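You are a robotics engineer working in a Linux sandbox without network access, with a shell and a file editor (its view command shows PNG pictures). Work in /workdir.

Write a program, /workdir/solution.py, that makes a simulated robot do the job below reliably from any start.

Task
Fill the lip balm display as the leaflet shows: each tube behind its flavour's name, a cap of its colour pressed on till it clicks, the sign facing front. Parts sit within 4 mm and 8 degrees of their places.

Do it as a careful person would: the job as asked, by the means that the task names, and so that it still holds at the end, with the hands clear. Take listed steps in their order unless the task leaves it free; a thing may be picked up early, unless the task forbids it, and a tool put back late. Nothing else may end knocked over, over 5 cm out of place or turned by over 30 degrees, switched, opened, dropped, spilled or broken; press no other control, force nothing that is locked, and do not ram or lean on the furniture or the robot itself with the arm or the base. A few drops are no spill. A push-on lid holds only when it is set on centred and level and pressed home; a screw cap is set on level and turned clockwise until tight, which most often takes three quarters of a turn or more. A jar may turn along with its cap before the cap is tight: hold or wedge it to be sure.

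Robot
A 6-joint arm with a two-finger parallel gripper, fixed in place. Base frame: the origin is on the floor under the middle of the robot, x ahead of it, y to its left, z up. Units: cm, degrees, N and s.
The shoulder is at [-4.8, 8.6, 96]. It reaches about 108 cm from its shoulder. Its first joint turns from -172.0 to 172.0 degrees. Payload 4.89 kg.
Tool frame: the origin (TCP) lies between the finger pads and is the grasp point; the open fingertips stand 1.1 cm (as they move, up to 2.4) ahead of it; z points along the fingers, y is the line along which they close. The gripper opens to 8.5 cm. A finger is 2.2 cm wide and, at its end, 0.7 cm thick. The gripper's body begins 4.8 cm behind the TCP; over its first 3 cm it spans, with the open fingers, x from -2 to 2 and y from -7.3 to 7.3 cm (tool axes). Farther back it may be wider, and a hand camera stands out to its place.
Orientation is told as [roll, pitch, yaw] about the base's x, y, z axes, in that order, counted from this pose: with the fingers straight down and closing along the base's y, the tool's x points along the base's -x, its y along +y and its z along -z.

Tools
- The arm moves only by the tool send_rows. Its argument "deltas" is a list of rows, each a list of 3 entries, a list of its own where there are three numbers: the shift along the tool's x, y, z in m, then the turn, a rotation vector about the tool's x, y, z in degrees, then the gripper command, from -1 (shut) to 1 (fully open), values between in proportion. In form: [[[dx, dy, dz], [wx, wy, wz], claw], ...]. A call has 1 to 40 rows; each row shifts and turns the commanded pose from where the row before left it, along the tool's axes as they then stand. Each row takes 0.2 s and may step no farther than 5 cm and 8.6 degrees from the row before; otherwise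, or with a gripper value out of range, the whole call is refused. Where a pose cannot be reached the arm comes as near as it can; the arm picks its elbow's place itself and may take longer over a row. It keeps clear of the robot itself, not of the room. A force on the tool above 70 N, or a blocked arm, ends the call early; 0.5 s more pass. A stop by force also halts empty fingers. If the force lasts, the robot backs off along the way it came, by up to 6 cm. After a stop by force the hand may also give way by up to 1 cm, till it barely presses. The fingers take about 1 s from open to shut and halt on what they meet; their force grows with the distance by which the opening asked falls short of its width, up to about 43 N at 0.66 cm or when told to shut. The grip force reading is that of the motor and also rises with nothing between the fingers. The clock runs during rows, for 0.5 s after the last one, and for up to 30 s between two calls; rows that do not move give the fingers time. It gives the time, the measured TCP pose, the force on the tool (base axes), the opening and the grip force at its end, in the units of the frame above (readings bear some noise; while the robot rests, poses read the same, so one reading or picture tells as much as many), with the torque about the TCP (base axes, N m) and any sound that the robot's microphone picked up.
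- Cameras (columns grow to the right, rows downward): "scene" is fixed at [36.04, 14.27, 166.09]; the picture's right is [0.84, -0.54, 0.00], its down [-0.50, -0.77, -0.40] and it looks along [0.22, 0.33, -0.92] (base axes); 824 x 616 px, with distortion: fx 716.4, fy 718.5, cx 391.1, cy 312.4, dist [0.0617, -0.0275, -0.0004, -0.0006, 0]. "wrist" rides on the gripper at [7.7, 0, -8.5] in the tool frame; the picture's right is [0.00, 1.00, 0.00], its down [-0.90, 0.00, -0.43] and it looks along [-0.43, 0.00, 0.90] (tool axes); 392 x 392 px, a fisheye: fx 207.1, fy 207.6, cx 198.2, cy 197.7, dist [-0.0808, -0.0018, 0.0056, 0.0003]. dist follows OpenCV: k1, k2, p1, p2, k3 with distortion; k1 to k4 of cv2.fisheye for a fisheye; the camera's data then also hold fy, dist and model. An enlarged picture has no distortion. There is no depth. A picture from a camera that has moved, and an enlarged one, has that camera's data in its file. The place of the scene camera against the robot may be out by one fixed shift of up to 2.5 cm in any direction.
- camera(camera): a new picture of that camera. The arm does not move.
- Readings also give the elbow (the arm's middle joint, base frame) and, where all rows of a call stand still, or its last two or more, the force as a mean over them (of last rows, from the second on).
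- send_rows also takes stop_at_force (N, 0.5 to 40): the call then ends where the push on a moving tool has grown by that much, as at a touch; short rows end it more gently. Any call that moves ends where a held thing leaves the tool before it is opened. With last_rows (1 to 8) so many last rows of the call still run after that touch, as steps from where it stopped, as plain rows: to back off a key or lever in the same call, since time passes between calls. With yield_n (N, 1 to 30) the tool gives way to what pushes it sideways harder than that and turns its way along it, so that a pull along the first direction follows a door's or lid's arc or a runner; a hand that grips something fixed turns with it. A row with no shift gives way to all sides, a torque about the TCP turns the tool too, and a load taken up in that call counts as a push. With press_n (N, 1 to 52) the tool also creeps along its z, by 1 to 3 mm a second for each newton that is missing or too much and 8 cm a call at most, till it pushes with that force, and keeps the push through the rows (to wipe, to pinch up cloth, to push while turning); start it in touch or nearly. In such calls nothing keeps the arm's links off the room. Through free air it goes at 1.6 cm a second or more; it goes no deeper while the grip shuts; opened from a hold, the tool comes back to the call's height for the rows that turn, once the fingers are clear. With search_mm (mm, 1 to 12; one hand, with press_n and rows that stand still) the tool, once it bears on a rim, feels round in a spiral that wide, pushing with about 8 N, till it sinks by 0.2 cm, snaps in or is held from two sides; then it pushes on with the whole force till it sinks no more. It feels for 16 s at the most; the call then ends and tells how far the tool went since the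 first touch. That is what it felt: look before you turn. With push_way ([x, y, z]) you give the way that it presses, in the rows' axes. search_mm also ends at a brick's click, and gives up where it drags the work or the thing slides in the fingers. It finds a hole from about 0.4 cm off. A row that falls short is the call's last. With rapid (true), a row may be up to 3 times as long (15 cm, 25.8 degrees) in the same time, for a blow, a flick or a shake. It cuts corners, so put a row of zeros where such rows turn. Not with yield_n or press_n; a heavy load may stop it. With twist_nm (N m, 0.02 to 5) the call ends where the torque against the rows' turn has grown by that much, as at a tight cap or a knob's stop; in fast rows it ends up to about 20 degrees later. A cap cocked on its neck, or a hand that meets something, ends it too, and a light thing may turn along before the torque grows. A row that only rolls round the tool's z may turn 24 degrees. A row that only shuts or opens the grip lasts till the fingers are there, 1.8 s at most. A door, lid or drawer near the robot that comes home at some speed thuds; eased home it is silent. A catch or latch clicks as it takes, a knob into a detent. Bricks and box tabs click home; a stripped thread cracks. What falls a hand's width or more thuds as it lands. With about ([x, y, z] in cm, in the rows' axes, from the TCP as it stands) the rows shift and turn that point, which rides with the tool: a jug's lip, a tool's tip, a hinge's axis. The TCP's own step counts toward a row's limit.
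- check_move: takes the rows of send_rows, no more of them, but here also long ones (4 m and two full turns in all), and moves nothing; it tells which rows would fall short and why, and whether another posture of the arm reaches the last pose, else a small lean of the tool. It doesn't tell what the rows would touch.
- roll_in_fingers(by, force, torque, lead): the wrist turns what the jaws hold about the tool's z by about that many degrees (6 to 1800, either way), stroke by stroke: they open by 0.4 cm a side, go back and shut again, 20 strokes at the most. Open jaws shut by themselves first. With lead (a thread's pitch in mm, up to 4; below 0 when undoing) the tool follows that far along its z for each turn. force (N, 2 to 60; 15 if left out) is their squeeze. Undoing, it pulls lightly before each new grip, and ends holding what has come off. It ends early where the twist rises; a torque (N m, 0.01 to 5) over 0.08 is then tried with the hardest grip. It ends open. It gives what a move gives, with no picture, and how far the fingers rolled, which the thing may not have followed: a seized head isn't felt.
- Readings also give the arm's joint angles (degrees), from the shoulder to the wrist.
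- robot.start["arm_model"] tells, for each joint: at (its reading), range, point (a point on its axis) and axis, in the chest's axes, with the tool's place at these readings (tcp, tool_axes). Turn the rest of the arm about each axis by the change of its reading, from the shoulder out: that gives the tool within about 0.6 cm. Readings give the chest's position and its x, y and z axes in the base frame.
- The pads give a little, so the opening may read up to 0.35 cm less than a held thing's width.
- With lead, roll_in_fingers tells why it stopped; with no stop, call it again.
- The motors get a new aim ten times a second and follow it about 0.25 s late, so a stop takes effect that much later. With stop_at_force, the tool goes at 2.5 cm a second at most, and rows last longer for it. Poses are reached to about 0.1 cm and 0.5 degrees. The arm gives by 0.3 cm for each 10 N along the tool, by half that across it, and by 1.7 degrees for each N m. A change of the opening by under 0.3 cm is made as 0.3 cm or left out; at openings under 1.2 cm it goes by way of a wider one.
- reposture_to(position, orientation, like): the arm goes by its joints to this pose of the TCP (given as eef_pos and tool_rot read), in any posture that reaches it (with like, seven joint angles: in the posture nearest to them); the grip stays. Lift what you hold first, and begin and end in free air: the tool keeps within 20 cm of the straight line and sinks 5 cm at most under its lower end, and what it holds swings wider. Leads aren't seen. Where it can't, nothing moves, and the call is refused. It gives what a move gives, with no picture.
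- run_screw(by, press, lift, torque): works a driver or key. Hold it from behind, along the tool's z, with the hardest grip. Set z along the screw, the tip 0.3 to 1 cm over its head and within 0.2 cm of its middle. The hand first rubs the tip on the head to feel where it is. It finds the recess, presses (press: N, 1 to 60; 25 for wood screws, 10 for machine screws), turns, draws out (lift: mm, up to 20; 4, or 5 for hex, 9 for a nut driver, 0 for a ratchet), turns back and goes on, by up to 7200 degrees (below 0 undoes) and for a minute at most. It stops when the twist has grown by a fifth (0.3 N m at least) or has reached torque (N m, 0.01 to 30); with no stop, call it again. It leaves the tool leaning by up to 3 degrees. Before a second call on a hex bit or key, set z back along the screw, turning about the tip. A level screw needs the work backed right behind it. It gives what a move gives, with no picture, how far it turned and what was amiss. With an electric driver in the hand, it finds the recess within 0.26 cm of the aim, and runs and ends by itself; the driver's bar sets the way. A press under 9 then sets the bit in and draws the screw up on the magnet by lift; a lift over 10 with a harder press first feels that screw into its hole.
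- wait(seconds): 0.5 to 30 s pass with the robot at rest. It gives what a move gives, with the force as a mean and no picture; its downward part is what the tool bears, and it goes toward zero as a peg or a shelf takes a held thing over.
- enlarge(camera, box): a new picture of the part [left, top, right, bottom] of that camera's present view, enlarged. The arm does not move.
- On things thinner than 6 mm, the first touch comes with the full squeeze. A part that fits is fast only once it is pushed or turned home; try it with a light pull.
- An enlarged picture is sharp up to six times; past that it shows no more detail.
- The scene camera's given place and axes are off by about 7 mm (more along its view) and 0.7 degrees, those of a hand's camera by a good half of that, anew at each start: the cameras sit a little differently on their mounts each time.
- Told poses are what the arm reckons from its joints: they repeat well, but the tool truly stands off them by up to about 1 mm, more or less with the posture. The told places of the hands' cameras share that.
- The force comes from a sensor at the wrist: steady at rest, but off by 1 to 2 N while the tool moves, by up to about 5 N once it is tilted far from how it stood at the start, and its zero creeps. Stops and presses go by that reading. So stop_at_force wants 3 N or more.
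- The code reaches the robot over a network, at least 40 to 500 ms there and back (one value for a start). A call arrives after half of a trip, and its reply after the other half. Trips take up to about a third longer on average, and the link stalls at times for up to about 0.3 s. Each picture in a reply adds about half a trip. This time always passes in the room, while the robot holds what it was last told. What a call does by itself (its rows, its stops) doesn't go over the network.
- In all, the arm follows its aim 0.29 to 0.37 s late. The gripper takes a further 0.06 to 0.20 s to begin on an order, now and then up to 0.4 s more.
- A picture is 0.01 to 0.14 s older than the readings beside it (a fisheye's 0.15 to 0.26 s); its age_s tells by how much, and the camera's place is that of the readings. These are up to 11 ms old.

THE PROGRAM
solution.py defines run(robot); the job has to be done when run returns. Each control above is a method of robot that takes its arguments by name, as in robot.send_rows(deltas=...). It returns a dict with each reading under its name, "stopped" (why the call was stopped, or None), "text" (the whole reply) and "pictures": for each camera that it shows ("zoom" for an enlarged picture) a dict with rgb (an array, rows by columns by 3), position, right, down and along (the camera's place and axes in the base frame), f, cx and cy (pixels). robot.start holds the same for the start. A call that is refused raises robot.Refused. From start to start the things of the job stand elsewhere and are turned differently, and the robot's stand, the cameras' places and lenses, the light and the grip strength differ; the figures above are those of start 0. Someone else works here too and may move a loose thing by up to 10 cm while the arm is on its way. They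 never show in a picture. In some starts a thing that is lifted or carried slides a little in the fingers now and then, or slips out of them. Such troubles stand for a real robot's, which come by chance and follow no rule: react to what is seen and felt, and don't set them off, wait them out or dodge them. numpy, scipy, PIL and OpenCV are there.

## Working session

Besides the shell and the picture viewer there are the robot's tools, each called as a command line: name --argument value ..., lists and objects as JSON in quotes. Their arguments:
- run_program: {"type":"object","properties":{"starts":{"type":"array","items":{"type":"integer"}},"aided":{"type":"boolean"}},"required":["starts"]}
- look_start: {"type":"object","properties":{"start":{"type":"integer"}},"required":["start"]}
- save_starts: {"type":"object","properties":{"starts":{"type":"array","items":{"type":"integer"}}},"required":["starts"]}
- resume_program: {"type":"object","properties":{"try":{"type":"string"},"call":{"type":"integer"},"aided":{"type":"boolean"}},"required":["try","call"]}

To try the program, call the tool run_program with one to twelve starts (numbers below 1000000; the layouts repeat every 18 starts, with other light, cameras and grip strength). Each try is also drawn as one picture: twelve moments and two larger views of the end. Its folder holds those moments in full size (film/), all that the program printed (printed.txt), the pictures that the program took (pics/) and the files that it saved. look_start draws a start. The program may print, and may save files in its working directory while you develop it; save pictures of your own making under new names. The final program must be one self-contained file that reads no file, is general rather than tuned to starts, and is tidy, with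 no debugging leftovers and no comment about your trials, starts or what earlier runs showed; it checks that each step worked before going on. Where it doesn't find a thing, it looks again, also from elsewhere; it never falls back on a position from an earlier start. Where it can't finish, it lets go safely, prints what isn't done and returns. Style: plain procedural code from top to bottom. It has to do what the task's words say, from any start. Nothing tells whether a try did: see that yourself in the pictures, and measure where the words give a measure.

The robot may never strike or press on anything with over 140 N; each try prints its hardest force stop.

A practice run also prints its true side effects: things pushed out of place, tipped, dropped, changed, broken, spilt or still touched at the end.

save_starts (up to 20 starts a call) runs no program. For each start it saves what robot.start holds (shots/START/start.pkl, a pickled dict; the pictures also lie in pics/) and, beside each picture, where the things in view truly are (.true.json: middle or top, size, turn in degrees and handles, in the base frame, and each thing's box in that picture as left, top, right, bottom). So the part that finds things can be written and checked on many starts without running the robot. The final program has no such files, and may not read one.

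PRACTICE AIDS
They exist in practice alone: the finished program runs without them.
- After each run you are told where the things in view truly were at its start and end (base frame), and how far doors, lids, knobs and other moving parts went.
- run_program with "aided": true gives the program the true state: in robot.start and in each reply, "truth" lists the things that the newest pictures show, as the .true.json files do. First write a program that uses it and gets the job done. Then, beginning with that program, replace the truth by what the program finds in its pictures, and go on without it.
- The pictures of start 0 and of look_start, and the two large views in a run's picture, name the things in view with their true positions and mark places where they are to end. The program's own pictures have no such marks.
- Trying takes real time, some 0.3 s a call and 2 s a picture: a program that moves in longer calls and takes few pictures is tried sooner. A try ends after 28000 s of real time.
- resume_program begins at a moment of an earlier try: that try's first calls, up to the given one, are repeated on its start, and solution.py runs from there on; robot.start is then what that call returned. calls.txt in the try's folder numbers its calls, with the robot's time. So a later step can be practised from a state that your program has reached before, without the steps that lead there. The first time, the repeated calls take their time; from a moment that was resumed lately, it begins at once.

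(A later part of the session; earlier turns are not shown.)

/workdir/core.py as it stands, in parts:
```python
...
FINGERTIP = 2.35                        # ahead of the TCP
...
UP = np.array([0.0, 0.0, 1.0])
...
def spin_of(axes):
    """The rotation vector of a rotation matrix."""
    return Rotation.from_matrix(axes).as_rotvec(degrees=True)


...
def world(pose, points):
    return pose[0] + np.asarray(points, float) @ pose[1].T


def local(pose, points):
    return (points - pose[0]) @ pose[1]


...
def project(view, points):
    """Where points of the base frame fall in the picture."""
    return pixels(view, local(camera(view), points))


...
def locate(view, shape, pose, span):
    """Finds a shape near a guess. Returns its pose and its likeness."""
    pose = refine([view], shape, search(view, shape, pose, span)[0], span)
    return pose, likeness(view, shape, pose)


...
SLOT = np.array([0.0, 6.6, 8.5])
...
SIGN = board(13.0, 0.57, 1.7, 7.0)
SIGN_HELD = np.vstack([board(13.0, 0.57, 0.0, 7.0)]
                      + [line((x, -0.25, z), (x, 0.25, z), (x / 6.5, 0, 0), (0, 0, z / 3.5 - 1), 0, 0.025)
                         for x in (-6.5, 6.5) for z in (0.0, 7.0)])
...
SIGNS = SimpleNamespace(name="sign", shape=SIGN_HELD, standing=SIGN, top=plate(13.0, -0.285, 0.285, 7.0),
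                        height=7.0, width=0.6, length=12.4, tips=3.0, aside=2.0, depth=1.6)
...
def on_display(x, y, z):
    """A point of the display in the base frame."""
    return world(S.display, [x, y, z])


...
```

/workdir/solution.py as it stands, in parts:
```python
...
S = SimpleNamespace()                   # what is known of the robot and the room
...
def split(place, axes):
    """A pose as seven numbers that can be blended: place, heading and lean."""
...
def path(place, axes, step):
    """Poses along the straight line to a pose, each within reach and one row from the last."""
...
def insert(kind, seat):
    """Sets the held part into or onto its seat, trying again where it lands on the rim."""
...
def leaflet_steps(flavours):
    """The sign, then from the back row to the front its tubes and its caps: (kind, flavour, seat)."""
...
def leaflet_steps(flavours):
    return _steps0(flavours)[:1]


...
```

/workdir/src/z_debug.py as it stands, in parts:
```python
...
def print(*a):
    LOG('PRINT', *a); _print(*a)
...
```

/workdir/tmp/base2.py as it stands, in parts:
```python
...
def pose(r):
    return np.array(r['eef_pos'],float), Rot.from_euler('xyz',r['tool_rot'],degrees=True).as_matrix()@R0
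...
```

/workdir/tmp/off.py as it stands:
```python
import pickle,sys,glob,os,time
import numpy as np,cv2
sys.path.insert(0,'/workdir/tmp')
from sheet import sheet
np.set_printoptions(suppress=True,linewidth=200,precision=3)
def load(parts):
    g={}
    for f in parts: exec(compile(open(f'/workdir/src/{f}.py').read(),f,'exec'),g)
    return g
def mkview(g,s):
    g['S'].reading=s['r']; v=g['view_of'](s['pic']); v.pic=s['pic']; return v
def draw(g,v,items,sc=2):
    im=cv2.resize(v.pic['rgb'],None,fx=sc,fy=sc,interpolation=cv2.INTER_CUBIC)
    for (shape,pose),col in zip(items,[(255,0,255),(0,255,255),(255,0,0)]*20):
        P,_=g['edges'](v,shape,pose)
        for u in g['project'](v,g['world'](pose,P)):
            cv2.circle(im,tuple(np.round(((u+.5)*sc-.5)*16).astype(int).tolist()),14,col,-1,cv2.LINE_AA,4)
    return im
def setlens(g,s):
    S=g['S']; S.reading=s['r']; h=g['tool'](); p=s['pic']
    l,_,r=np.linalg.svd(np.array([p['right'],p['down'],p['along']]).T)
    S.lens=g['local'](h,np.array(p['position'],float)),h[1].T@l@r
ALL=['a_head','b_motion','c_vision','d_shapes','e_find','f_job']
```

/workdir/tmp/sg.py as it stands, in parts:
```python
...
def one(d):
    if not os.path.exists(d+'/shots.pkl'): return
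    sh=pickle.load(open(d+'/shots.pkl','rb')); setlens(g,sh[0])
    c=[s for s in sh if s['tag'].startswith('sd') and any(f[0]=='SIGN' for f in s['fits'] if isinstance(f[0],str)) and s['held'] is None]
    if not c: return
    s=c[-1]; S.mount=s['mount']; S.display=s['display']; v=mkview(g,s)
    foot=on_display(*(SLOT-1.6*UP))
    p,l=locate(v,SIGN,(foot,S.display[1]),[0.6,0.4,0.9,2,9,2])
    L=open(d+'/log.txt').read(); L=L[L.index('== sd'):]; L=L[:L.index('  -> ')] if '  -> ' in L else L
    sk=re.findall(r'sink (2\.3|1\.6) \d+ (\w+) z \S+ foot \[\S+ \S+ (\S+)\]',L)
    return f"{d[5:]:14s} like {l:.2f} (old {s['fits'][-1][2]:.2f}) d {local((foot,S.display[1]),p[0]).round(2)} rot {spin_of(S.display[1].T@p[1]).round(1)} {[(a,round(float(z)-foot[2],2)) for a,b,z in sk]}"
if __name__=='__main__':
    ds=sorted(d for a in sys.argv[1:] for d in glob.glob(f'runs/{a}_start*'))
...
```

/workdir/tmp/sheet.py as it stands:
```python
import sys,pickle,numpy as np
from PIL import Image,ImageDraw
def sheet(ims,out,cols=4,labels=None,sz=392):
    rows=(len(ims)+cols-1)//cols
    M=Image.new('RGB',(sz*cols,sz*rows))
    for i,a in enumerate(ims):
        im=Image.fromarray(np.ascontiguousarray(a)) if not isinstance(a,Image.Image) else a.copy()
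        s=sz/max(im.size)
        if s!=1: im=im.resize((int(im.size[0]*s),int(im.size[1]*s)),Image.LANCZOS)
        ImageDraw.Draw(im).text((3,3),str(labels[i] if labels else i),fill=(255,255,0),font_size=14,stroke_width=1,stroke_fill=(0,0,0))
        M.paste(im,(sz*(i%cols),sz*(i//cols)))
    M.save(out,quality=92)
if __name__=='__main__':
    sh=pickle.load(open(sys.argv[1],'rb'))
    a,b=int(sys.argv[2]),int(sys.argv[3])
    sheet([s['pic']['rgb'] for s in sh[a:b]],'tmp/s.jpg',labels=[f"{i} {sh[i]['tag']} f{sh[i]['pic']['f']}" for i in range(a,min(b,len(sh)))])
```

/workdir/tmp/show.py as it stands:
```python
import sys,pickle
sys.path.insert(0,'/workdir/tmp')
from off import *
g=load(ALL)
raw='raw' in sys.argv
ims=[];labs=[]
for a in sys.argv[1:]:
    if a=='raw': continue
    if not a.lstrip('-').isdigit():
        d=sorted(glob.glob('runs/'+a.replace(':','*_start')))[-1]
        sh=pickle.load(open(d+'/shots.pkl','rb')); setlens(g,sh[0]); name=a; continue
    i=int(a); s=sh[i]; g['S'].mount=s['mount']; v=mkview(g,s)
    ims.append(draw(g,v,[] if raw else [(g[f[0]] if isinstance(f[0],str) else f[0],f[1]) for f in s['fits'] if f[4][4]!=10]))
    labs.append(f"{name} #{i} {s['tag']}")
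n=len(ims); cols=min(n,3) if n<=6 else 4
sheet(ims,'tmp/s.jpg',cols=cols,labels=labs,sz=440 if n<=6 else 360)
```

```bash
cd /workdir && for d in runs/026_start* runs/023_start513 runs/022_start410 runs/021_start302; do echo $d; sed -n '/== sd/,/  -> /p' $d/log.txt | grep -E "took|#12|measure|held|entry|sink (2.3|1.6)|stands|settle" | cut -c1-210; done
```

```text
runs/026_start410
52   #12 pick_sign SIGN like 0.54 at [80.02, 15.12, 74.3] d [0.21, -0.09, -0.02] rot [0.0, 0.0, 0.1]
54   settle [0.01, -0.03, -0.05] [0.09, -0.03, 0.12] stretch 66.89
64   took [80.02, 15.12, 74.3] head -109.22 tilt 0 open 0.59 37.1
76   #14 measure_entry ? like 0.7 at [76.91, 34.64, 74.02] d [0.02, -0.01, -0.01] rot [0.0, 0.0, -0.1]
76   #14 measure_held SIGN_HELD like 0.37 at [70.51, 35.96, 85.75] d [-0.11, -0.03, -0.04] rot [-0.0, 0.2, 0.0]
76   held [-1.89, -0.03, 5.28] [-0.0, 0.1, 0.1] [('display sign', [-1.8, 0.1, 1.5], 0)]
76   entry ([70.45, 35.99, 82.52], [-0.0, 0.0, 1.6]) [('display sign', [-1.8, 0.1, 1.5], 0)]
85   settle [0.0, 0.02, -0.2] [-0.02, -0.1, 0.33] stretch 63.42
91   sink 2.3 4 True z 85.94 foot [70.49, 36.0, 80.66] F [0.3, -0.5, 0.6] T [-0.05, -0.04, 0.0] open 0.59 
98   #16 stands_at SIGN like 0.77 at [70.27, 35.97, 80.8] d [-0.04, 0.19, -0.05] rot [0.8, -0.3, 0.1]
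runs/026_start513
36   #12 pick_sign SIGN like 0.86 at [70.7, 21.2, 74.29] d [-0.01, 0.03, -0.11] rot [0.0, 0.0, -0.1]
46   settle [0.04, 0.01, -0.1] [0.0, 0.0, 0.18] stretch 57.95
55   took [70.65, 21.3, 74.4] head 92.92 tilt 0 open 0.6 33.7
63   #15 measure_entry ? like 0.74 at [65.75, 46.51, 73.99] d [-0.01, -0.0, -0.04] rot [0.0, 0.0, 0.0]
63   #15 measure_held SIGN_HELD like 0.51 at [72.35, 47.56, 85.97] d [0.08, 0.01, 0.03] rot [-0.0, -0.2, 0.0]
63   held [-1.92, -0.01, 5.31] [-0.3, -0.0, -179.8] [('display sign', [-1.9, 0.0, 1.7], 0)]
63   entry ([72.25, 47.66, 82.49], [0.0, 0.0, 1.6]) [('display sign', [-1.9, 0.0, 1.7], 0)]
72   settle [-0.02, 0.02, -0.03] [-0.06, -0.01, -0.12] stretch 71.53
78   sink 2.3 4 True z 86.14 foot [72.29, 47.69, 80.83] F [0.5, 0.8, 0.2] T [-0.06, 0.09, -0.01] open 0.6 
85   #17 stands_at SIGN like 0.79 at [72.39, 47.69, 80.76] d [0.0, 0.17, -0.08] rot [1.0, 0.1, 0.3]
runs/026_start9003
54   #12 pick_sign SIGN like 0.75 at [64.82, 13.57, 74.51] d [-0.09, -0.1, 0.14] rot [0.0, 0.0, 0.1]
56   settle [0.0, -0.02, -0.06] [-0.13, -0.05, 0.1] stretch 49.74
66   took [64.82, 13.57, 74.51] head 67.7 tilt 0 open 0.6 23.4
75   #14 measure_entry ? like 0.71 at [62.26, 34.63, 74.11] d [-0.01, 0.0, -0.05] rot [0.0, 0.0, -0.0]
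75   #14 measure_held SIGN_HELD like 0.62 at [61.58, 27.98, 86.08] d [0.07, 0.02, 0.08] rot [0.0, 0.1, -0.0]
75   held [-2.03, -0.02, 5.28] [0.3, -0.2, -179.9] [('display sign', [-1.9, -0.0, 1.9], 0)]
75   entry ([61.63, 28.06, 82.61], [0.0, -0.0, 1.6]) [('display sign', [-1.9, -0.0, 1.9], 0)]
86   settle [-0.03, -0.02, -0.02] [-0.0, -0.01, 0.13] stretch 51.92
91   sink 2.3 4 True z 86.28 foot [61.62, 28.07, 81.0] F [0.4, 0.3, 0.4] T [0.03, -0.04, 0.0] open 0.6 
99   #16 stands_at SIGN like 0.82 at [61.57, 27.9, 80.89] d [0.07, 0.15, -0.04] rot [1.1, -0.3, 0.1]
runs/026_start9008
42   #12 pick_sign SIGN like 0.89 at [85.03, 16.84, 74.32] d [-0.04, 0.03, 0.13] rot [0.0, 0.0, -0.1]
44   settle [-0.02, -0.05, 0.03] [0.18, -0.1, 0.13] stretch 69.79
53   took [85.03, 16.84, 74.32] head 61.57 tilt 0 open 0.6 36.1
60   #14 measure_entry ? like 0.75 at [72.01, 39.21, 73.91] d [0.03, -0.02, -0.06] rot [0.0, 0.0, 0.0]
60   #14 measure_held SIGN_HELD like 0.64 at [78.51, 37.81, 85.82] d [0.04, 0.01, 0.03] rot [0.0, -0.7, 0.0]
60   held [-1.98, -0.01, 5.32] [-1.4, -0.0, -179.9] [('display sign', [-2.1, 0.1, 1.6], 0)]
60   entry ([78.45, 37.8, 82.41], [0.0, -0.0, 1.6]) [('display sign', [-2.1, 0.1, 1.6], 0)]
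68   settle [0.03, -0.01, 0.02] [-0.1, 0.02, -0.11] stretch 70.91
72   sink 2.3 4 True z 86.1 foot [78.49, 37.79, 80.81] F [0.1, -0.1, 0.3] T [0.0, 0.01, -0.01] open 0.6 
79   #16 stands_at SIGN like 0.8 at [78.6, 37.72, 80.65] d [0.08, 0.18, -0.1] rot [1.0, 0.0, -0.1]
runs/023_start513
44   #12 pick_sign SIGN like 0.81 at [70.66, 21.29, 74.41] d [-0.11, -0.07, 0.11] rot [0.0, 0.0, 0.1]
46   settle [0.01, 0.03, -0.05] [0.2, 0.01, 0.01] stretch 57.96
55   took [70.66, 21.29, 74.41] head 92.79 tilt 0 open 0.6 33.7
63   #14 measure_entry ? like 0.74 at [65.77, 46.57, 73.96] d [-0.03, 0.01, 0.01] rot [0.0, 0.0, -0.0]
63   #14 measure_held SIGN_HELD like 0.55 at [72.27, 47.59, 85.82] d [0.07, -0.04, 0.04] rot [0.0, -0.1, -0.0]
63   held [-1.9, 0.04, 5.26] [0.5, 0.0, 179.9] []
63   entry ([72.27, 47.69, 82.46], [-0.0, -0.0, 1.6]) []
69   settle [0.02, -0.01, -0.06] [-0.2, -0.14, 0.18] stretch 71.54
71   sink 2.3 4 True z 87.48 foot [72.24, 47.73, 82.23] F [-0.3, 1.6, -1.1] open 0.6 
75   #15 measure_entry ? like 0.74 at [65.79, 46.52, 73.96] d [0.04, 0.01, 0.01] rot [0.0, 0.0, 0.0]
75   #15 measure_held SIGN_HELD like 0.45 at [72.34, 47.49, 85.76] d [0.16, -0.02, -0.05] rot [0.0, -0.4, -0.0]
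75   held [-1.74, 0.06, 5.31] [1.1, -0.0, 179.9] []
75   entry ([72.29, 47.65, 82.46], [-0.0, -0.0, 1.6]) []
86   settle [0.03, 0.01, -0.01] [0.25, -0.16, 0.26] stretch 71.55
90   sink 2.3 4 True z 86.66 foot [72.29, 47.7, 81.38] F [0.1, 0.0, -0.1] open 0.6 
93   sink 1.6 9 True z 86.24 foot [72.34, 47.61, 80.96] F [-1.7, 0.1, 1.3] open 0.6 
100   #17 stands_at SIGN like 0.79 at [72.49, 47.74, 80.77] d [-0.05, 0.25, -0.06] rot [1.0, 0.1, 0.1]
runs/022_start410
53   #12 pick_sign SIGN like 0.53 at [80.04, 15.14, 74.38] d [0.14, -0.06, 0.09] rot [0.0, 0.0, 0.1]
55   settle [0.01, -0.03, -0.01] [0.03, 0.09, -0.03] stretch 66.87
64   took [80.04, 15.14, 74.38] head -109.17 tilt 0 open 0.59 37.1
76   #14 measure_entry ? like 0.68 at [76.94, 34.64, 74.04] d [0.05, -0.01, -0.05] rot [0.0, 0.0, 0.0]
76   #14 measure_held SIGN_HELD like 0.35 at [70.4, 35.87, 85.86] d [-0.12, 0.01, -0.02] rot [-0.0, 0.2, -0.0]
76   held [-1.99, -0.0, 6.31] [-0.1, -0.0, -0.0] []
76   entry ([70.48, 35.99, 82.54], [-0.0, 0.0, 1.6]) []
90   settle [0.02, -0.03, -0.01] [-0.27, 0.16, 0.04] stretch 63.66
92   sink 2.3 4 True z 88.51 foot [70.51, 36.04, 82.2] F [0.1, 0.6, -1.2] open 0.59 
96   sink 1.6 9 False z 87.06 foot [70.51, 36.04, 80.75] F [0.2, -0.3, 2.1] open 0.59 
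104   #16 stands_at SIGN like 0.75 at [70.31, 35.89, 80.77] d [-0.11, 0.12, -0.09] rot [0.8, -0.0, -0.1]
runs/021_start302
56   #12 pick_sign SIGN like 0.78 at [80.05, 15.21, 74.43] d [0.16, -0.07, 0.12] rot [0.0, 0.0, 0.0]
58   settle [-0.02, -0.02, -0.01] [0.22, 0.03, -0.06] stretch 66.91
67   took [80.05, 15.21, 74.43] head -109.04 tilt 0 open 0.6 22.7
80   #14 measure_entry ? like 0.64 at [76.92, 34.68, 74.01] d [-0.04, -0.01, 0.06] rot [0.0, 0.0, -0.0]
80   #14 measure_held SIGN_HELD like 0.25 at [70.41, 35.97, 85.81] d [-0.11, 0.0, -0.01] rot [-0.0, -0.3, -0.0]
80   held [-0.73, -0.01, 8.08] [-0.1, 9.7, -0.1] []
80   entry ([70.45, 36.0, 82.51], [0.0, 0.0, 1.6]) []
88   settle [-0.02, 0.01, 0.03] [-0.26, -0.16, 0.02] stretch 61.28
93   sink 2.3 4 True z 89.03 foot [70.45, 36.04, 81.19] F [0.2, -0.2, -0.7] open 0.6 
96   sink 1.6 9 True z 89.03 foot [70.48, 36.01, 81.19] F [-0.5, -0.7, 0.3] open 0.6 
103   #16 stands_at SIGN like 0.75 at [70.2, 36.14, 80.86] d [0.12, 0.25, 0.03] rot [1.6, -0.4, 0.0]
```

```bash
cd /workdir && cat runs/025_start9003/pics/047_zoom.json; echo; cat runs/025_start9003/pics/000_wrist.json; echo; cat > tmp/replay.py <<'EOF'
import sys,json,types
sys.path.insert(0,'/workdir/tmp')
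from off import *
from scipy.spatial.transform import Rotation as Ro
def getpic(f):
    p=json.load(open(f[:-4]+'.json')); p={k:(np.array(v) if isinstance(v,list) and k!='dist' else v) for k,v in p.items()}
    p['rgb']=cv2.imread(f)[...,::-1].copy(); return p
def replay(d,ref,nsteps,width):
    src=open(d+'/solution.py').read()+f"\n_s0=leaflet_steps\ndef leaflet_steps(f): return _s0(f)[:{nsteps}]\n"+open('/workdir/src/z_debug.py').read()
    g={}; exec(src,g); S=g['S']
    r0=dict(pickle.load(open(ref+'/shots.pkl','rb'))[0]['r'])
    files=sorted(f for f in glob.glob(d+'/pics/*.png') if not f.split('/')[-1].startswith('000'))
    class Rb:
        class Refused(Exception): pass
        def __init__(s):
            s.start=dict(r0,pictures={n:getpic(f'{d}/pics/000_{n}.png') for n in ('wrist','scene')})
        def setp(s,pose):
            return dict(r0,eef_pos=pose[0].tolist(),tool_rot=Ro.from_matrix(pose[1]@g['DOWN']).as_euler('xyz',degrees=True).tolist(),opening=S.opening or width,stopped=None)
        def send_rows(s,**k): return s.setp(S.aim)
        def camera(s,**k):
            f=files.pop(0); p=getpic(f); g['LOG']('file',f.split('/')[-1])
            ax=Ro.from_matrix(np.array([p['right'],p['down'],p['along']]).T).as_matrix()@S.lens[1].T
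            S.reading=s.setp((p['position']-ax@S.lens[0],ax))
            return dict(pictures={'zoom':p,'wrist':p})
        enlarge=camera
    os.makedirs(d+'r',exist_ok=True); rb=Rb(); cwd=os.getcwd(); files=[cwd+'/'+f for f in files]; os.chdir(d+'r'); g['run'](rb); os.chdir(cwd)
if __name__=='__main__': replay(sys.argv[1],sys.argv[2],int(sys.argv[3]),0.6)
EOF
for s in 9003 9008; do python3 tmp/replay.py runs/025_start$s runs/026_start$s 1; grep -E "mount|took|#12|measure|held|entry|stands" runs/025_start${s}r/log.txt | cut -c1-200; grep mount runs/026_start$s/log.txt; done
```

```text
{"position": [51.97, 29.05, 99.7], "right": [0.0945, 0.9955, 0.0035], "down": [0.8989, -0.0869, 0.4296], "along": [0.428, -0.0375, -0.9029], "f": 266.6, "cx": 198.9, "cy": 105.2, "age_s": 0.221}
{"position": [54.21, -11.33, 110.75], "right": [0.0017, 1.0, -0.0017], "down": [0.9034, -0.0008, 0.4286], "along": [0.4286, -0.0022, -0.9034], "f": 207.1, "cx": 198.2, "cy": 197.7, "fy": 207.6, "dist": [-0.0808, -0.0018, 0.0056, 0.0003], "model": "fisheye", "age_s": 0.23}
Trying again: the sign is no longer where it was.
Stopped: the sign was not found. Not done: display sign at [0.  6.6]
real 15 cpu 18
0   mount [-0.21, -0.23, 0.49, -0.17, 0.35, -0.16]
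0   #12 pick_sign SIGN like 0.78 at [64.86, 13.52, 74.33] d [-0.09, 0.07, 0.14] rot [0.0, 0.0, -0.1]
0   took [64.86, 13.52, 74.33] head 67.4 tilt 0 open 0.6 0.0
0   #14 measure_entry ? like 0.72 at [62.24, 34.64, 73.85] d [0.01, -0.02, -0.0] rot [0.0, 0.0, -0.0]
0   #14 measure_held SIGN_HELD like 0.42 at [61.34, 28.16, 85.87] d [0.24, 0.0, -0.08] rot [-0.0, -0.4, 0.0]
0   held [-1.22, -0.01, 5.89] [-11.0, -0.0, -179.7] []
0   entry ([61.58, 28.07, 82.35], [-0.0, 0.0, 1.6]) []
0   #16 stands_at SIGN like 0.75 at [61.95, 27.84, 81.34] d [-0.48, 0.22, 0.6] rot [1.4, 4.3, -1.4]
0   #18 stands_at SIGN like 0.86 at [60.91, 28.18, 81.22] d [0.68, -0.2, 0.5] rot [-0.0, -1.0, 0.1]
33   mount [-0.25, -0.28, 0.3, -0.17, 0.6, -0.25]
real 11 cpu 13
0   mount [-0.41, 0.14, 0.29, 0.32, -0.22, -0.19]
0   #12 pick_sign SIGN like 0.89 at [85.01, 16.9, 74.23] d [-0.05, -0.03, 0.12] rot [0.0, 0.0, -0.1]
0   took [85.01, 16.9, 74.23] head 61.66 tilt 0 open 0.6 0.1
0   #14 measure_entry ? like 0.76 at [72.08, 39.29, 73.9] d [-0.03, 0.05, 0.03] rot [0.0, 0.0, -0.0]
0   #14 measure_held SIGN_HELD like 0.48 at [78.53, 37.69, 85.6] d [0.19, -0.04, -0.07] rot [0.0, -0.4, 0.0]
0   held [-1.81, 0.04, 5.42] [-0.6, -0.0, -180.0] []
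0   entry ([78.53, 37.88, 82.4], [0.0, -0.0, 1.6]) []
0   #16 stands_at SIGN like 0.75 at [79.18, 37.81, 81.22] d [-0.06, 0.7, 0.47] rot [4.3, 2.6, -2.3]
26   mount [-0.44, 0.12, 0.23, 0.39, -0.31, -0.12]
```

```bash
cd /workdir && sed -i "s#sorted(glob.glob('runs/'+a.replace(':','\*_start')))\[-1\]#sorted(glob.glob('runs/'+a.replace(':','*_start')))[-1]#" tmp/show.py && python3 tmp/show.py raw 025:9003r 14 026:9003 14 021:302 14 025:9008r 14 026:9008 14 022:410 14
```

```text
(no output)
```

View /workdir/tmp/s.jpg

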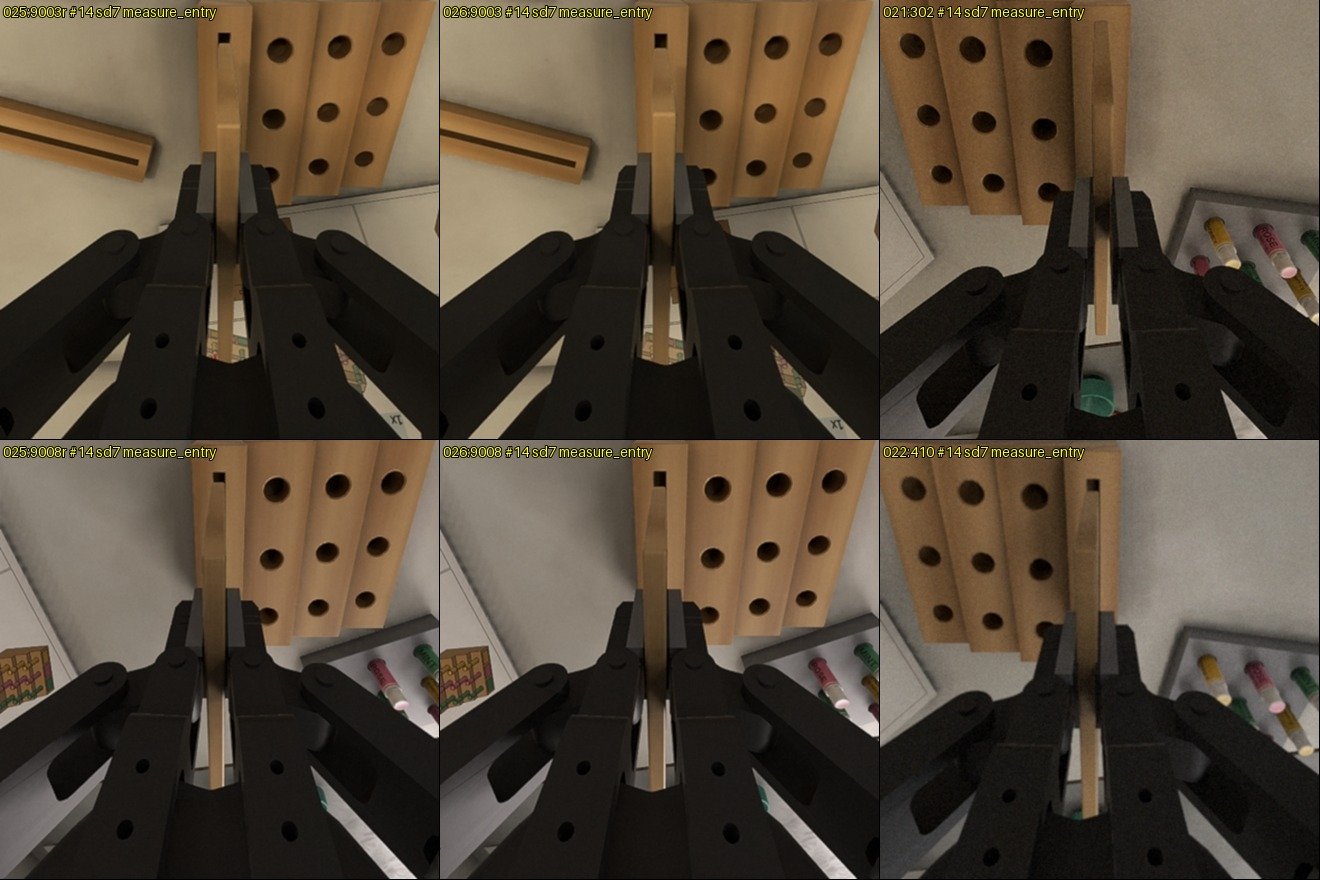

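```bash
cd /workdir && cat > tmp/z1.py <<'EOF'
import sys
sys.path.insert(0,'/workdir/tmp')
from off import *
g=load(ALL); globals().update({k:v for k,v in g.items() if not k.startswith('__')})
ims=[]
for d in sys.argv[1:]:
    sh=pickle.load(open('runs/'+d.replace(':','_start')+'/shots.pkl','rb')); setlens(g,sh[0])
    i=[k for k,s in enumerate(sh) if 'measure_entry' in s['tag']][0]; s=sh[i]; S.mount=s['mount']; v=mkview(g,s)
    held=sh[i+1]['held'] or s['held']
    f=[f for f in s['fits'] if isinstance(f[0],str) and f[0]=='SIGN_HELD'][0]
    sc=6
    raw=cv2.resize(v.pic['rgb'],None,fx=sc,fy=sc,interpolation=cv2.INTER_CUBIC)
    im=draw(g,v,[(SIGN_HELD,f[1])],sc)
    u=int(project(v,f[1][0][None])[0,0])
    ims+=[x[20*sc:145*sc,(u-17)*sc:(u+17)*sc] for x in (raw,im)]
im=np.hstack(ims); im=np.clip(im*1.35,0,255).astype(np.uint8)
cv2.imwrite('tmp/s.jpg',im[...,::-1])
EOF
python3 tmp/z1.py 025:9008r 026:9008 025:9003r 026:9003
```

```text
(no output)
```

View /workdir/tmp/s.jpg

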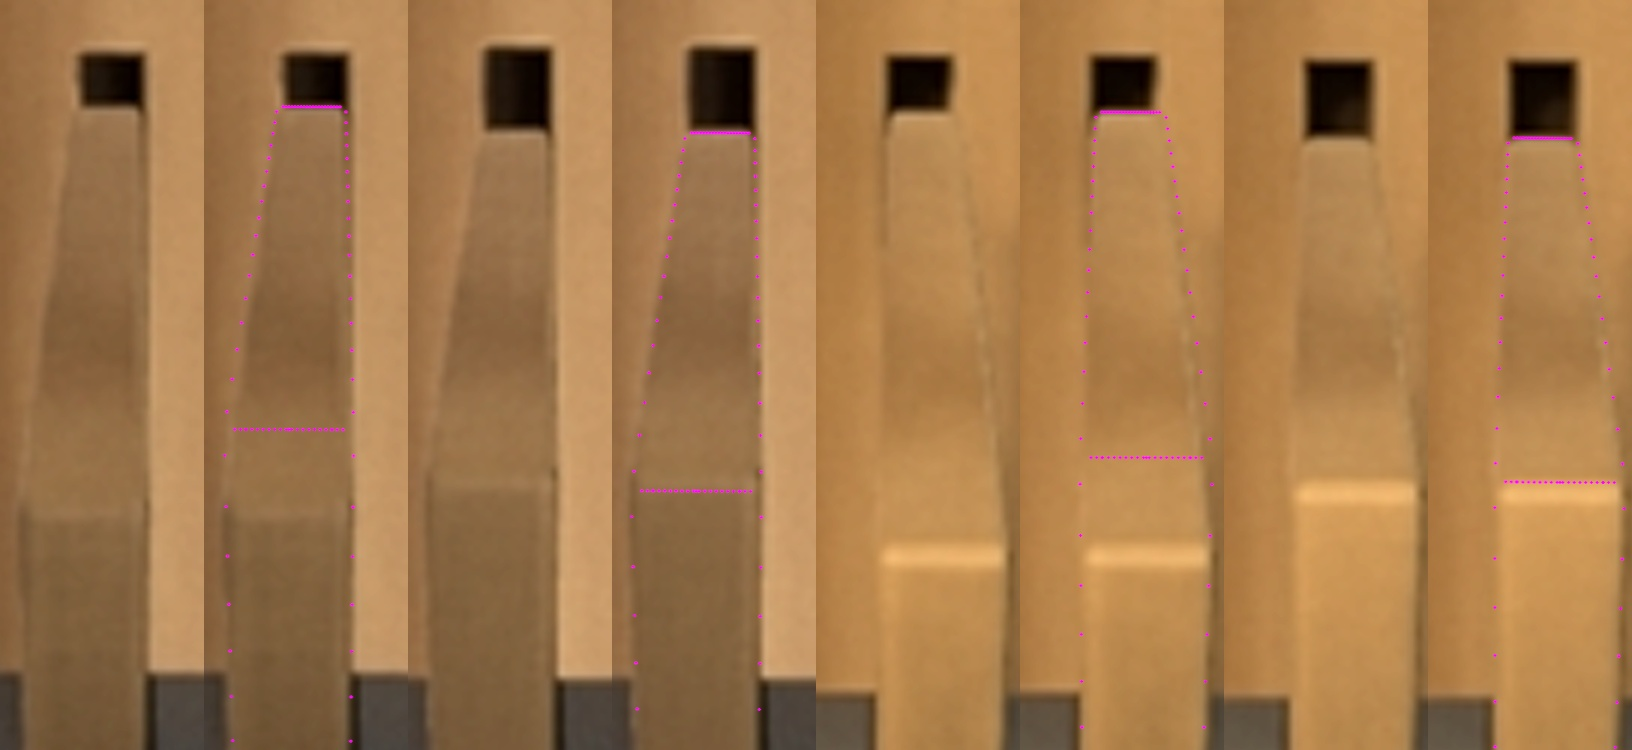

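```bash
cd /workdir && cat > tmp/z2.py <<'EOF'
import sys
sys.path.insert(0,'/workdir/tmp')
from off import *
from multiprocessing import Pool
cv2.setNumThreads(1)
g=load(ALL); globals().update({k:v for k,v in g.items() if not k.startswith('__')})
def one(d):
    sh=pickle.load(open(d+'/shots.pkl','rb')); setlens(g,sh[0])
    ii=[k for k,s in enumerate(sh) if 'measure_entry' in s['tag'] and s['tag'].startswith('sd')]
    if not ii: return
    s=sh[ii[0]]; S.mount=s['mount']; view=mkview(g,s); S.held=s['held']; kind=SIGNS
    foot, axes = world(view.hand, S.held[0]), view.hand[1] @ S.held[1]
    def fmt(f): return f"{f[1]:.2f} x{local((foot,axes),f[0][0])[0]:+.2f} z{local((foot,axes),f[0][0])[2]:+.2f} r{spin_of(axes.T@f[0][1])[1]:+.1f}"
    n=locate(view, kind.shape, (foot, axes), [0.08, 0.03, 0.04, 0, 0.3, 0])
    drops = FINGERTIP - S.held[0][2] + np.arange(kind.tips - 0.45, kind.height, 0.15)
    out=[fmt(n)]
    for span in ([0.1, 0.03, 0.07, 0, 1, 0], [0.8, 0.03, 0.07, 0, 10, 0]):
        fits = [locate(view, kind.shape, (foot - drop * UP, axes), span) for drop in drops]
        out.append(fmt(max(fits,key=lambda f:f[1])))
    return f"{d[5:]:15s} "+' | '.join(out)
if __name__=='__main__':
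    ds=sorted(d for a in sys.argv[1:] for d in glob.glob(f'runs/{a}_start*') if os.path.exists(d+'/shots.pkl'))
    for o in Pool(2).map(one,ds):
        if o: print(o)
EOF
python3 tmp/z2.py 021 022 023 024 025 026
```

```text
021_start300    0.61 x+0.06 z+0.04 r-0.1 | 0.61 x+0.07 z+0.05 r-0.2 | 0.64 x+0.76 z-0.28 r-5.0
021_start301    0.65 x+0.04 z-0.02 r-0.1 | 0.65 x+0.12 z+0.28 r-0.6 | 0.66 x+0.83 z-0.36 r-5.5
021_start302    0.25 x-0.11 z-0.01 r-0.3 | 0.30 x-0.08 z-0.88 r+1.3 | 0.43 x-1.27 z-1.60 r+9.9
021_start303    0.62 x+0.01 z+0.01 r-0.3 | 0.62 x+0.11 z+0.48 r-0.1 | 0.64 x+0.74 z-0.14 r-4.6
021_start304    0.38 x+0.07 z+0.02 r-0.6 | 0.41 x+0.17 z+0.49 r-0.2 | 0.51 x+0.87 z+1.02 r-3.0
021_start305    0.54 x+0.09 z+0.01 r-0.5 | 0.55 x+0.16 z+0.44 r-0.2 | 0.60 x+0.66 z-0.33 r-4.8
021_start306    0.68 x-0.01 z+0.02 r+0.0 | 0.67 x-0.01 z-0.04 r-0.1 | 0.67 x+0.01 z+0.03 r-0.0
021_start307    0.52 x+0.11 z-0.01 r-0.3 | 0.53 x+0.13 z+0.10 r-0.2 | 0.55 x+0.83 z-0.51 r-8.6
021_start308    0.54 x-0.01 z-0.02 r-0.6 | 0.54 x+0.05 z+0.22 r-0.3 | 0.55 x+0.85 z+0.02 r-5.3
021_start309    0.47 x+0.04 z+0.00 r-0.2 | 0.47 x+0.03 z-0.13 r-0.4 | 0.53 x+0.70 z-0.76 r-5.8
021_start310    0.63 x-0.05 z+0.00 r-0.1 | 0.64 x-0.04 z+0.14 r+1.0 | 0.65 x+1.05 z-0.80 r-7.6
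021_start311    0.62 x+0.04 z-0.03 r-0.4 | 0.63 x+0.12 z+0.35 r+0.2 | 0.66 x+0.78 z-0.42 r-5.5
022_start312    0.69 x+0.07 z+0.00 r-0.1 | 0.71 x+0.12 z+0.28 r+0.3 | 0.74 x+0.81 z+0.07 r-4.2
022_start313    0.46 x+0.04 z+0.08 r+0.1 | 0.48 x+0.10 z+0.34 r+0.4 | 0.49 x+0.21 z+0.96 r+1.2
022_start314    0.49 x+0.04 z+0.02 r+0.0 | 0.49 x+0.05 z+0.03 r+0.0 | 0.49 x+0.05 z+0.04 r+0.0
022_start315    0.52 x+0.00 z+0.06 r+0.2 | 0.52 x+0.03 z+0.16 r+0.3 | 0.54 x+0.83 z-0.33 r-5.5
022_start316    0.56 x+0.02 z-0.02 r-0.1 | 0.57 x-0.08 z-0.55 r-0.9 | 0.62 x+0.89 z+0.02 r-5.0
022_start317    0.57 x+0.03 z-0.02 r-0.1 | 0.57 x+0.05 z+0.09 r-0.0 | 0.58 x+0.69 z-0.42 r-5.0
022_start323    0.56 x+0.04 z-0.03 r-0.6 | 0.54 x+0.07 z-0.17 r-1.1 | 0.57 x+0.72 z-0.28 r-5.1
022_start341    0.48 x+0.09 z+0.04 r-0.1 | 0.49 x+0.16 z+0.21 r-0.6 | 0.50 x+0.30 z+0.93 r+0.5
022_start356    0.62 x-0.06 z+0.07 r-0.2 | 0.62 x-0.09 z+0.16 r-0.2 | 0.64 x-0.72 z-0.11 r+4.1
022_start374    0.48 x-0.07 z+0.04 r+0.1 | 0.52 x-0.13 z+0.36 r-0.3 | 0.55 x-0.73 z+0.29 r+3.5
022_start391    0.59 x+0.03 z+0.04 r+0.1 | 0.58 x+0.04 z+0.09 r+0.2 | 0.58 x-0.01 z-0.18 r-0.2
022_start410    0.35 x-0.12 z-0.02 r+0.2 | 0.35 x-0.14 z+0.02 r+0.3 | 0.40 x-0.76 z+0.13 r+3.7
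023_start504    0.66 x-0.00 z-0.01 r-0.5 | 0.68 x+0.08 z+0.37 r-0.1 | 0.68 x+0.09 z+0.38 r-0.0
023_start505    0.50 x+0.02 z-0.01 r-0.5 | 0.51 x+0.08 z+0.16 r-0.5 | 0.51 x+0.81 z-0.21 r-5.6
023_start506    0.50 x+0.02 z+0.08 r+0.1 | 0.50 x+0.05 z+0.17 r+0.1 | 0.51 x+0.89 z+0.05 r-4.8
023_start507    0.68 x+0.00 z-0.03 r-0.5 | 0.69 x+0.00 z-0.33 r-1.3 | 0.70 x-0.07 z-0.79 r-2.0
023_start508    0.68 x-0.03 z-0.04 r-0.5 | 0.68 x-0.03 z-0.08 r-0.6 | 0.68 x+1.34 z-0.84 r-9.9
023_start509    0.57 x+0.05 z+0.08 r+0.1 | 0.57 x+0.11 z+0.31 r+0.4 | 0.57 x+0.13 z+0.37 r+0.5
023_start510    0.50 x-0.05 z+0.08 r+0.2 | 0.56 x+0.04 z+0.43 r+0.0 | 0.57 x+0.04 z+0.44 r+0.1
023_start511    0.58 x+0.02 z+0.01 r-0.2 | 0.59 x+0.04 z+0.09 r-0.2 | 0.63 x+0.73 z-0.17 r-4.8
023_start512    0.64 x+0.02 z-0.02 r-0.1 | 0.65 x+0.07 z+0.24 r+0.3 | 0.65 x+0.81 z-0.75 r-6.5
023_start513    0.55 x+0.07 z+0.04 r-0.1 | 0.57 x+0.11 z+0.29 r+0.2 | 0.57 x+0.13 z+0.43 r+0.4
023_start514    0.60 x+0.14 z-0.04 r-0.1 | 0.60 x+0.19 z+0.12 r-0.8 | 0.62 x+0.73 z-0.35 r-5.0
023_start515    0.64 x+0.07 z-0.00 r-0.6 | 0.64 x+0.11 z+0.07 r-0.7 | 0.64 x+0.69 z-0.50 r-5.4
024_start27     0.48 x+0.05 z-0.05 r-0.3 | 0.49 x+0.11 z+0.24 r+0.1 | 0.52 x+0.80 z+0.06 r-4.3
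024_start28     0.61 x+0.00 z+0.02 r+0.2 | 0.63 x+0.07 z+0.30 r+0.5 | 0.63 x+0.09 z+0.44 r+0.6
024_start29     0.59 x+0.08 z+0.07 r+0.2 | 0.59 x+0.10 z+0.15 r+0.3 | 0.60 x+0.13 z+0.29 r+0.5
024_start30     0.70 x+0.04 z+0.08 r+0.2 | 0.70 x+0.07 z+0.24 r+0.4 | 0.70 x+0.07 z+0.26 r+0.5
025_start9003r  0.42 x+0.24 z-0.08 r-0.4 | 0.47 x+0.09 z+0.01 r-1.7 | 0.62 x+0.78 z-0.54 r-7.0
025_start9008r  0.48 x+0.19 z-0.07 r-0.4 | 0.49 x+0.25 z+0.12 r-1.3 | 0.59 x+0.75 z-0.24 r-6.4
026_start410    0.37 x-0.11 z-0.04 r+0.2 | 0.38 x-0.35 z-2.39 r+1.3 | 0.41 x-0.84 z-0.14 r+4.6
026_start513    0.51 x+0.08 z+0.03 r-0.2 | 0.54 x+0.16 z+0.34 r-0.6 | 0.55 x+0.68 z-0.06 r-4.6
026_start9003   0.62 x+0.07 z+0.08 r+0.1 | 0.62 x+0.09 z+0.12 r+0.1 | 0.68 x+0.69 z-0.81 r-5.7
026_start9008   0.64 x+0.04 z+0.03 r-0.7 | 0.63 x+0.10 z+0.17 r-0.7 | 0.64 x+0.80 z-0.36 r-6.0
```

```bash
cd /workdir && cat > tmp/sg2.py <<'EOF'
import sys,re
sys.path.insert(0,'/workdir/tmp')
from off import *
from multiprocessing import Pool
cv2.setNumThreads(1)
g=load(ALL); globals().update({k:v for k,v in g.items() if not k.startswith('__')})
def one(d):
    sh=pickle.load(open(d+'/shots.pkl','rb')); setlens(g,sh[0]); out=[]
    c=[(i,s) for i,s in enumerate(sh) if s['tag'].startswith('sd') and 'look' not in s['tag'] and ('seated' in s['tag'] or 'over_slot' in s['tag'])]
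    for i,s in c[:1] if d.endswith('r') else c:
        S.mount=s['mount']; S.display=s['display']; v=mkview(g,s)
        foot=on_display(*(SLOT-1.6*UP)); t=time.time()
        p,l=locate(v,SIGN,(foot+0.4*UP,S.display[1]),[1.2,0.1,0.6,1.5,8,0.5])
        out.append(f"{d[5:]:15s} #{i} like {l:.2f} d {local((foot,S.display[1]),p[0]).round(2)} rot {spin_of(S.display[1].T@p[1]).round(1)} corners {(world(p,[[-6.5,0,7],[6.5,0,7]])[:,2]-foot[2]-7).round(2)} {time.time()-t:.1f}s")
    return '\n'.join(out)
if __name__=='__main__':
    ds=sorted(d for a in sys.argv[1:] for d in glob.glob(f'runs/{a}_start*') if os.path.exists(d+'/shots.pkl'))
    for o in Pool(2).map(one,ds):
        if o: print(o)
EOF
python3 tmp/sg2.py 022 023 025 026
```

```text
022_start312    #16 like 0.81 d [-0.04  0.27 -0.04] rot [ 1.3 -0.3  0.1] corners [-0.07 -0.  ] 0.2s
022_start313    #17 like 0.79 d [-0.03  0.23 -0.08] rot [1.4 0.2 0. ] corners [-0.06 -0.11] 0.3s
022_start314    #16 like 0.72 d [-0.03  0.2   0.03] rot [1.3 0.  0.1] corners [0.03 0.02] 0.3s
022_start315    #16 like 0.78 d [-0.02  0.21 -0.05] rot [1.2 0.  0.1] corners [-0.05 -0.06] 0.3s
022_start316    #16 like 0.82 d [-0.05  0.09 -0.1 ] rot [0.4 0.3 0.4] corners [-0.07 -0.13] 0.2s
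022_start317    #16 like 0.80 d [ 0.04  0.1  -0.08] rot [0.5 0.1 0.5] corners [-0.07 -0.1 ] 0.3s
022_start323    #16 like 0.78 d [ 0.08  0.23 -0.04] rot [ 1.6 -0.4  0.1] corners [-0.09  0.  ] 0.3s
022_start341    #16 like 0.80 d [ 0.08  0.24 -0.02] rot [ 1.6 -0.  -0.1] corners [-0.02 -0.02] 0.3s
022_start356    #16 like 0.81 d [-0.04  0.19 -0.03] rot [0.8 0.4 0.4] corners [ 0.02 -0.07] 0.3s
022_start374    #16 like 0.81 d [-0.09  0.22  0.  ] rot [1.1 0.3 0.5] corners [ 0.03 -0.03] 0.3s
022_start391    #16 like 0.88 d [ 0.01  0.16 -0.01] rot [ 1.2 -0.1 -0. ] corners [-0.02  0.  ] 0.3s
022_start410    #16 like 0.75 d [-0.12  0.06 -0.15] rot [ 0.1  0.1 -0.1] corners [-0.14 -0.17] 0.3s
023_start504    #16 like 0.82 d [ 0.13  0.2  -0.05] rot [ 1.2 -0.5 -0.4] corners [-0.1  0. ] 0.4s
023_start505    #16 like 0.78 d [ 0.07  0.18 -0.1 ] rot [ 1.1  0.1 -0. ] corners [-0.08 -0.12] 0.3s
023_start506    #16 like 0.72 d [ 0.03  0.2  -0.03] rot [ 1.3 -0.2 -0.1] corners [-0.06 -0.02] 0.3s
023_start507    #16 like 0.82 d [ 0.05  0.24 -0.04] rot [ 1.4 -0.2 -0. ] corners [-0.06 -0.02] 0.3s
023_start508    #17 like 0.80 d [ 0.05  0.22 -0.07] rot [ 1.3 -0.5 -0.4] corners [-0.12 -0.01] 0.3s
023_start509    #16 like 0.72 d [ 0.02  0.28 -0.  ] rot [ 1.8 -0.3  0. ] corners [-0.04  0.03] 0.3s
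023_start510    #16 like 0.80 d [-0.    0.2  -0.04] rot [ 1.3  0.3 -0.1] corners [-0.01 -0.07] 0.3s
023_start511    #16 like 0.82 d [ 0.06  0.26 -0.08] rot [ 1.2 -0.6 -0.4] corners [-0.15 -0.01] 0.3s
023_start512    #16 like 0.76 d [ 0.03  0.19 -0.01] rot [ 1.5  0.2 -0.1] corners [ 0.01 -0.03] 0.3s
023_start513    #17 like 0.79 d [-0.06  0.28 -0.04] rot [1.2 0.2 0.1] corners [-0.02 -0.07] 0.3s
023_start514    #16 like 0.79 d [-0.01  0.22 -0.05] rot [1.2 0.2 0. ] corners [-0.03 -0.08] 0.3s
023_start515    #16 like 0.79 d [-0.04  0.2  -0.05] rot [1.4 0.3 0. ] corners [-0.01 -0.09] 0.3s
025_start9003r  #16 like 0.80 d [-0.65  0.1   0.78] rot [ 1.1  7.  -0.1] corners [ 1.52 -0.06] 0.3s
025_start9008r  #16 like 0.82 d [-0.46  0.21  0.74] rot [1.4 7.4 0.1] corners [ 1.51 -0.16] 0.4s
026_start410    #16 like 0.77 d [-0.08  0.2  -0.04] rot [1.  0.4 0.4] corners [-0.   -0.09] 0.3s
026_start513    #17 like 0.79 d [ 0.01  0.12 -0.13] rot [ 0.3 -0.1  0.1] corners [-0.14 -0.12] 0.3s
026_start9003   #16 like 0.82 d [ 0.03  0.18 -0.03] rot [1.3 0.3 0.4] corners [ 0.   -0.07] 0.4s
026_start9008   #16 like 0.80 d [ 0.07  0.12 -0.14] rot [ 0.3  0.2 -0. ] corners [-0.12 -0.16] 0.3s
```

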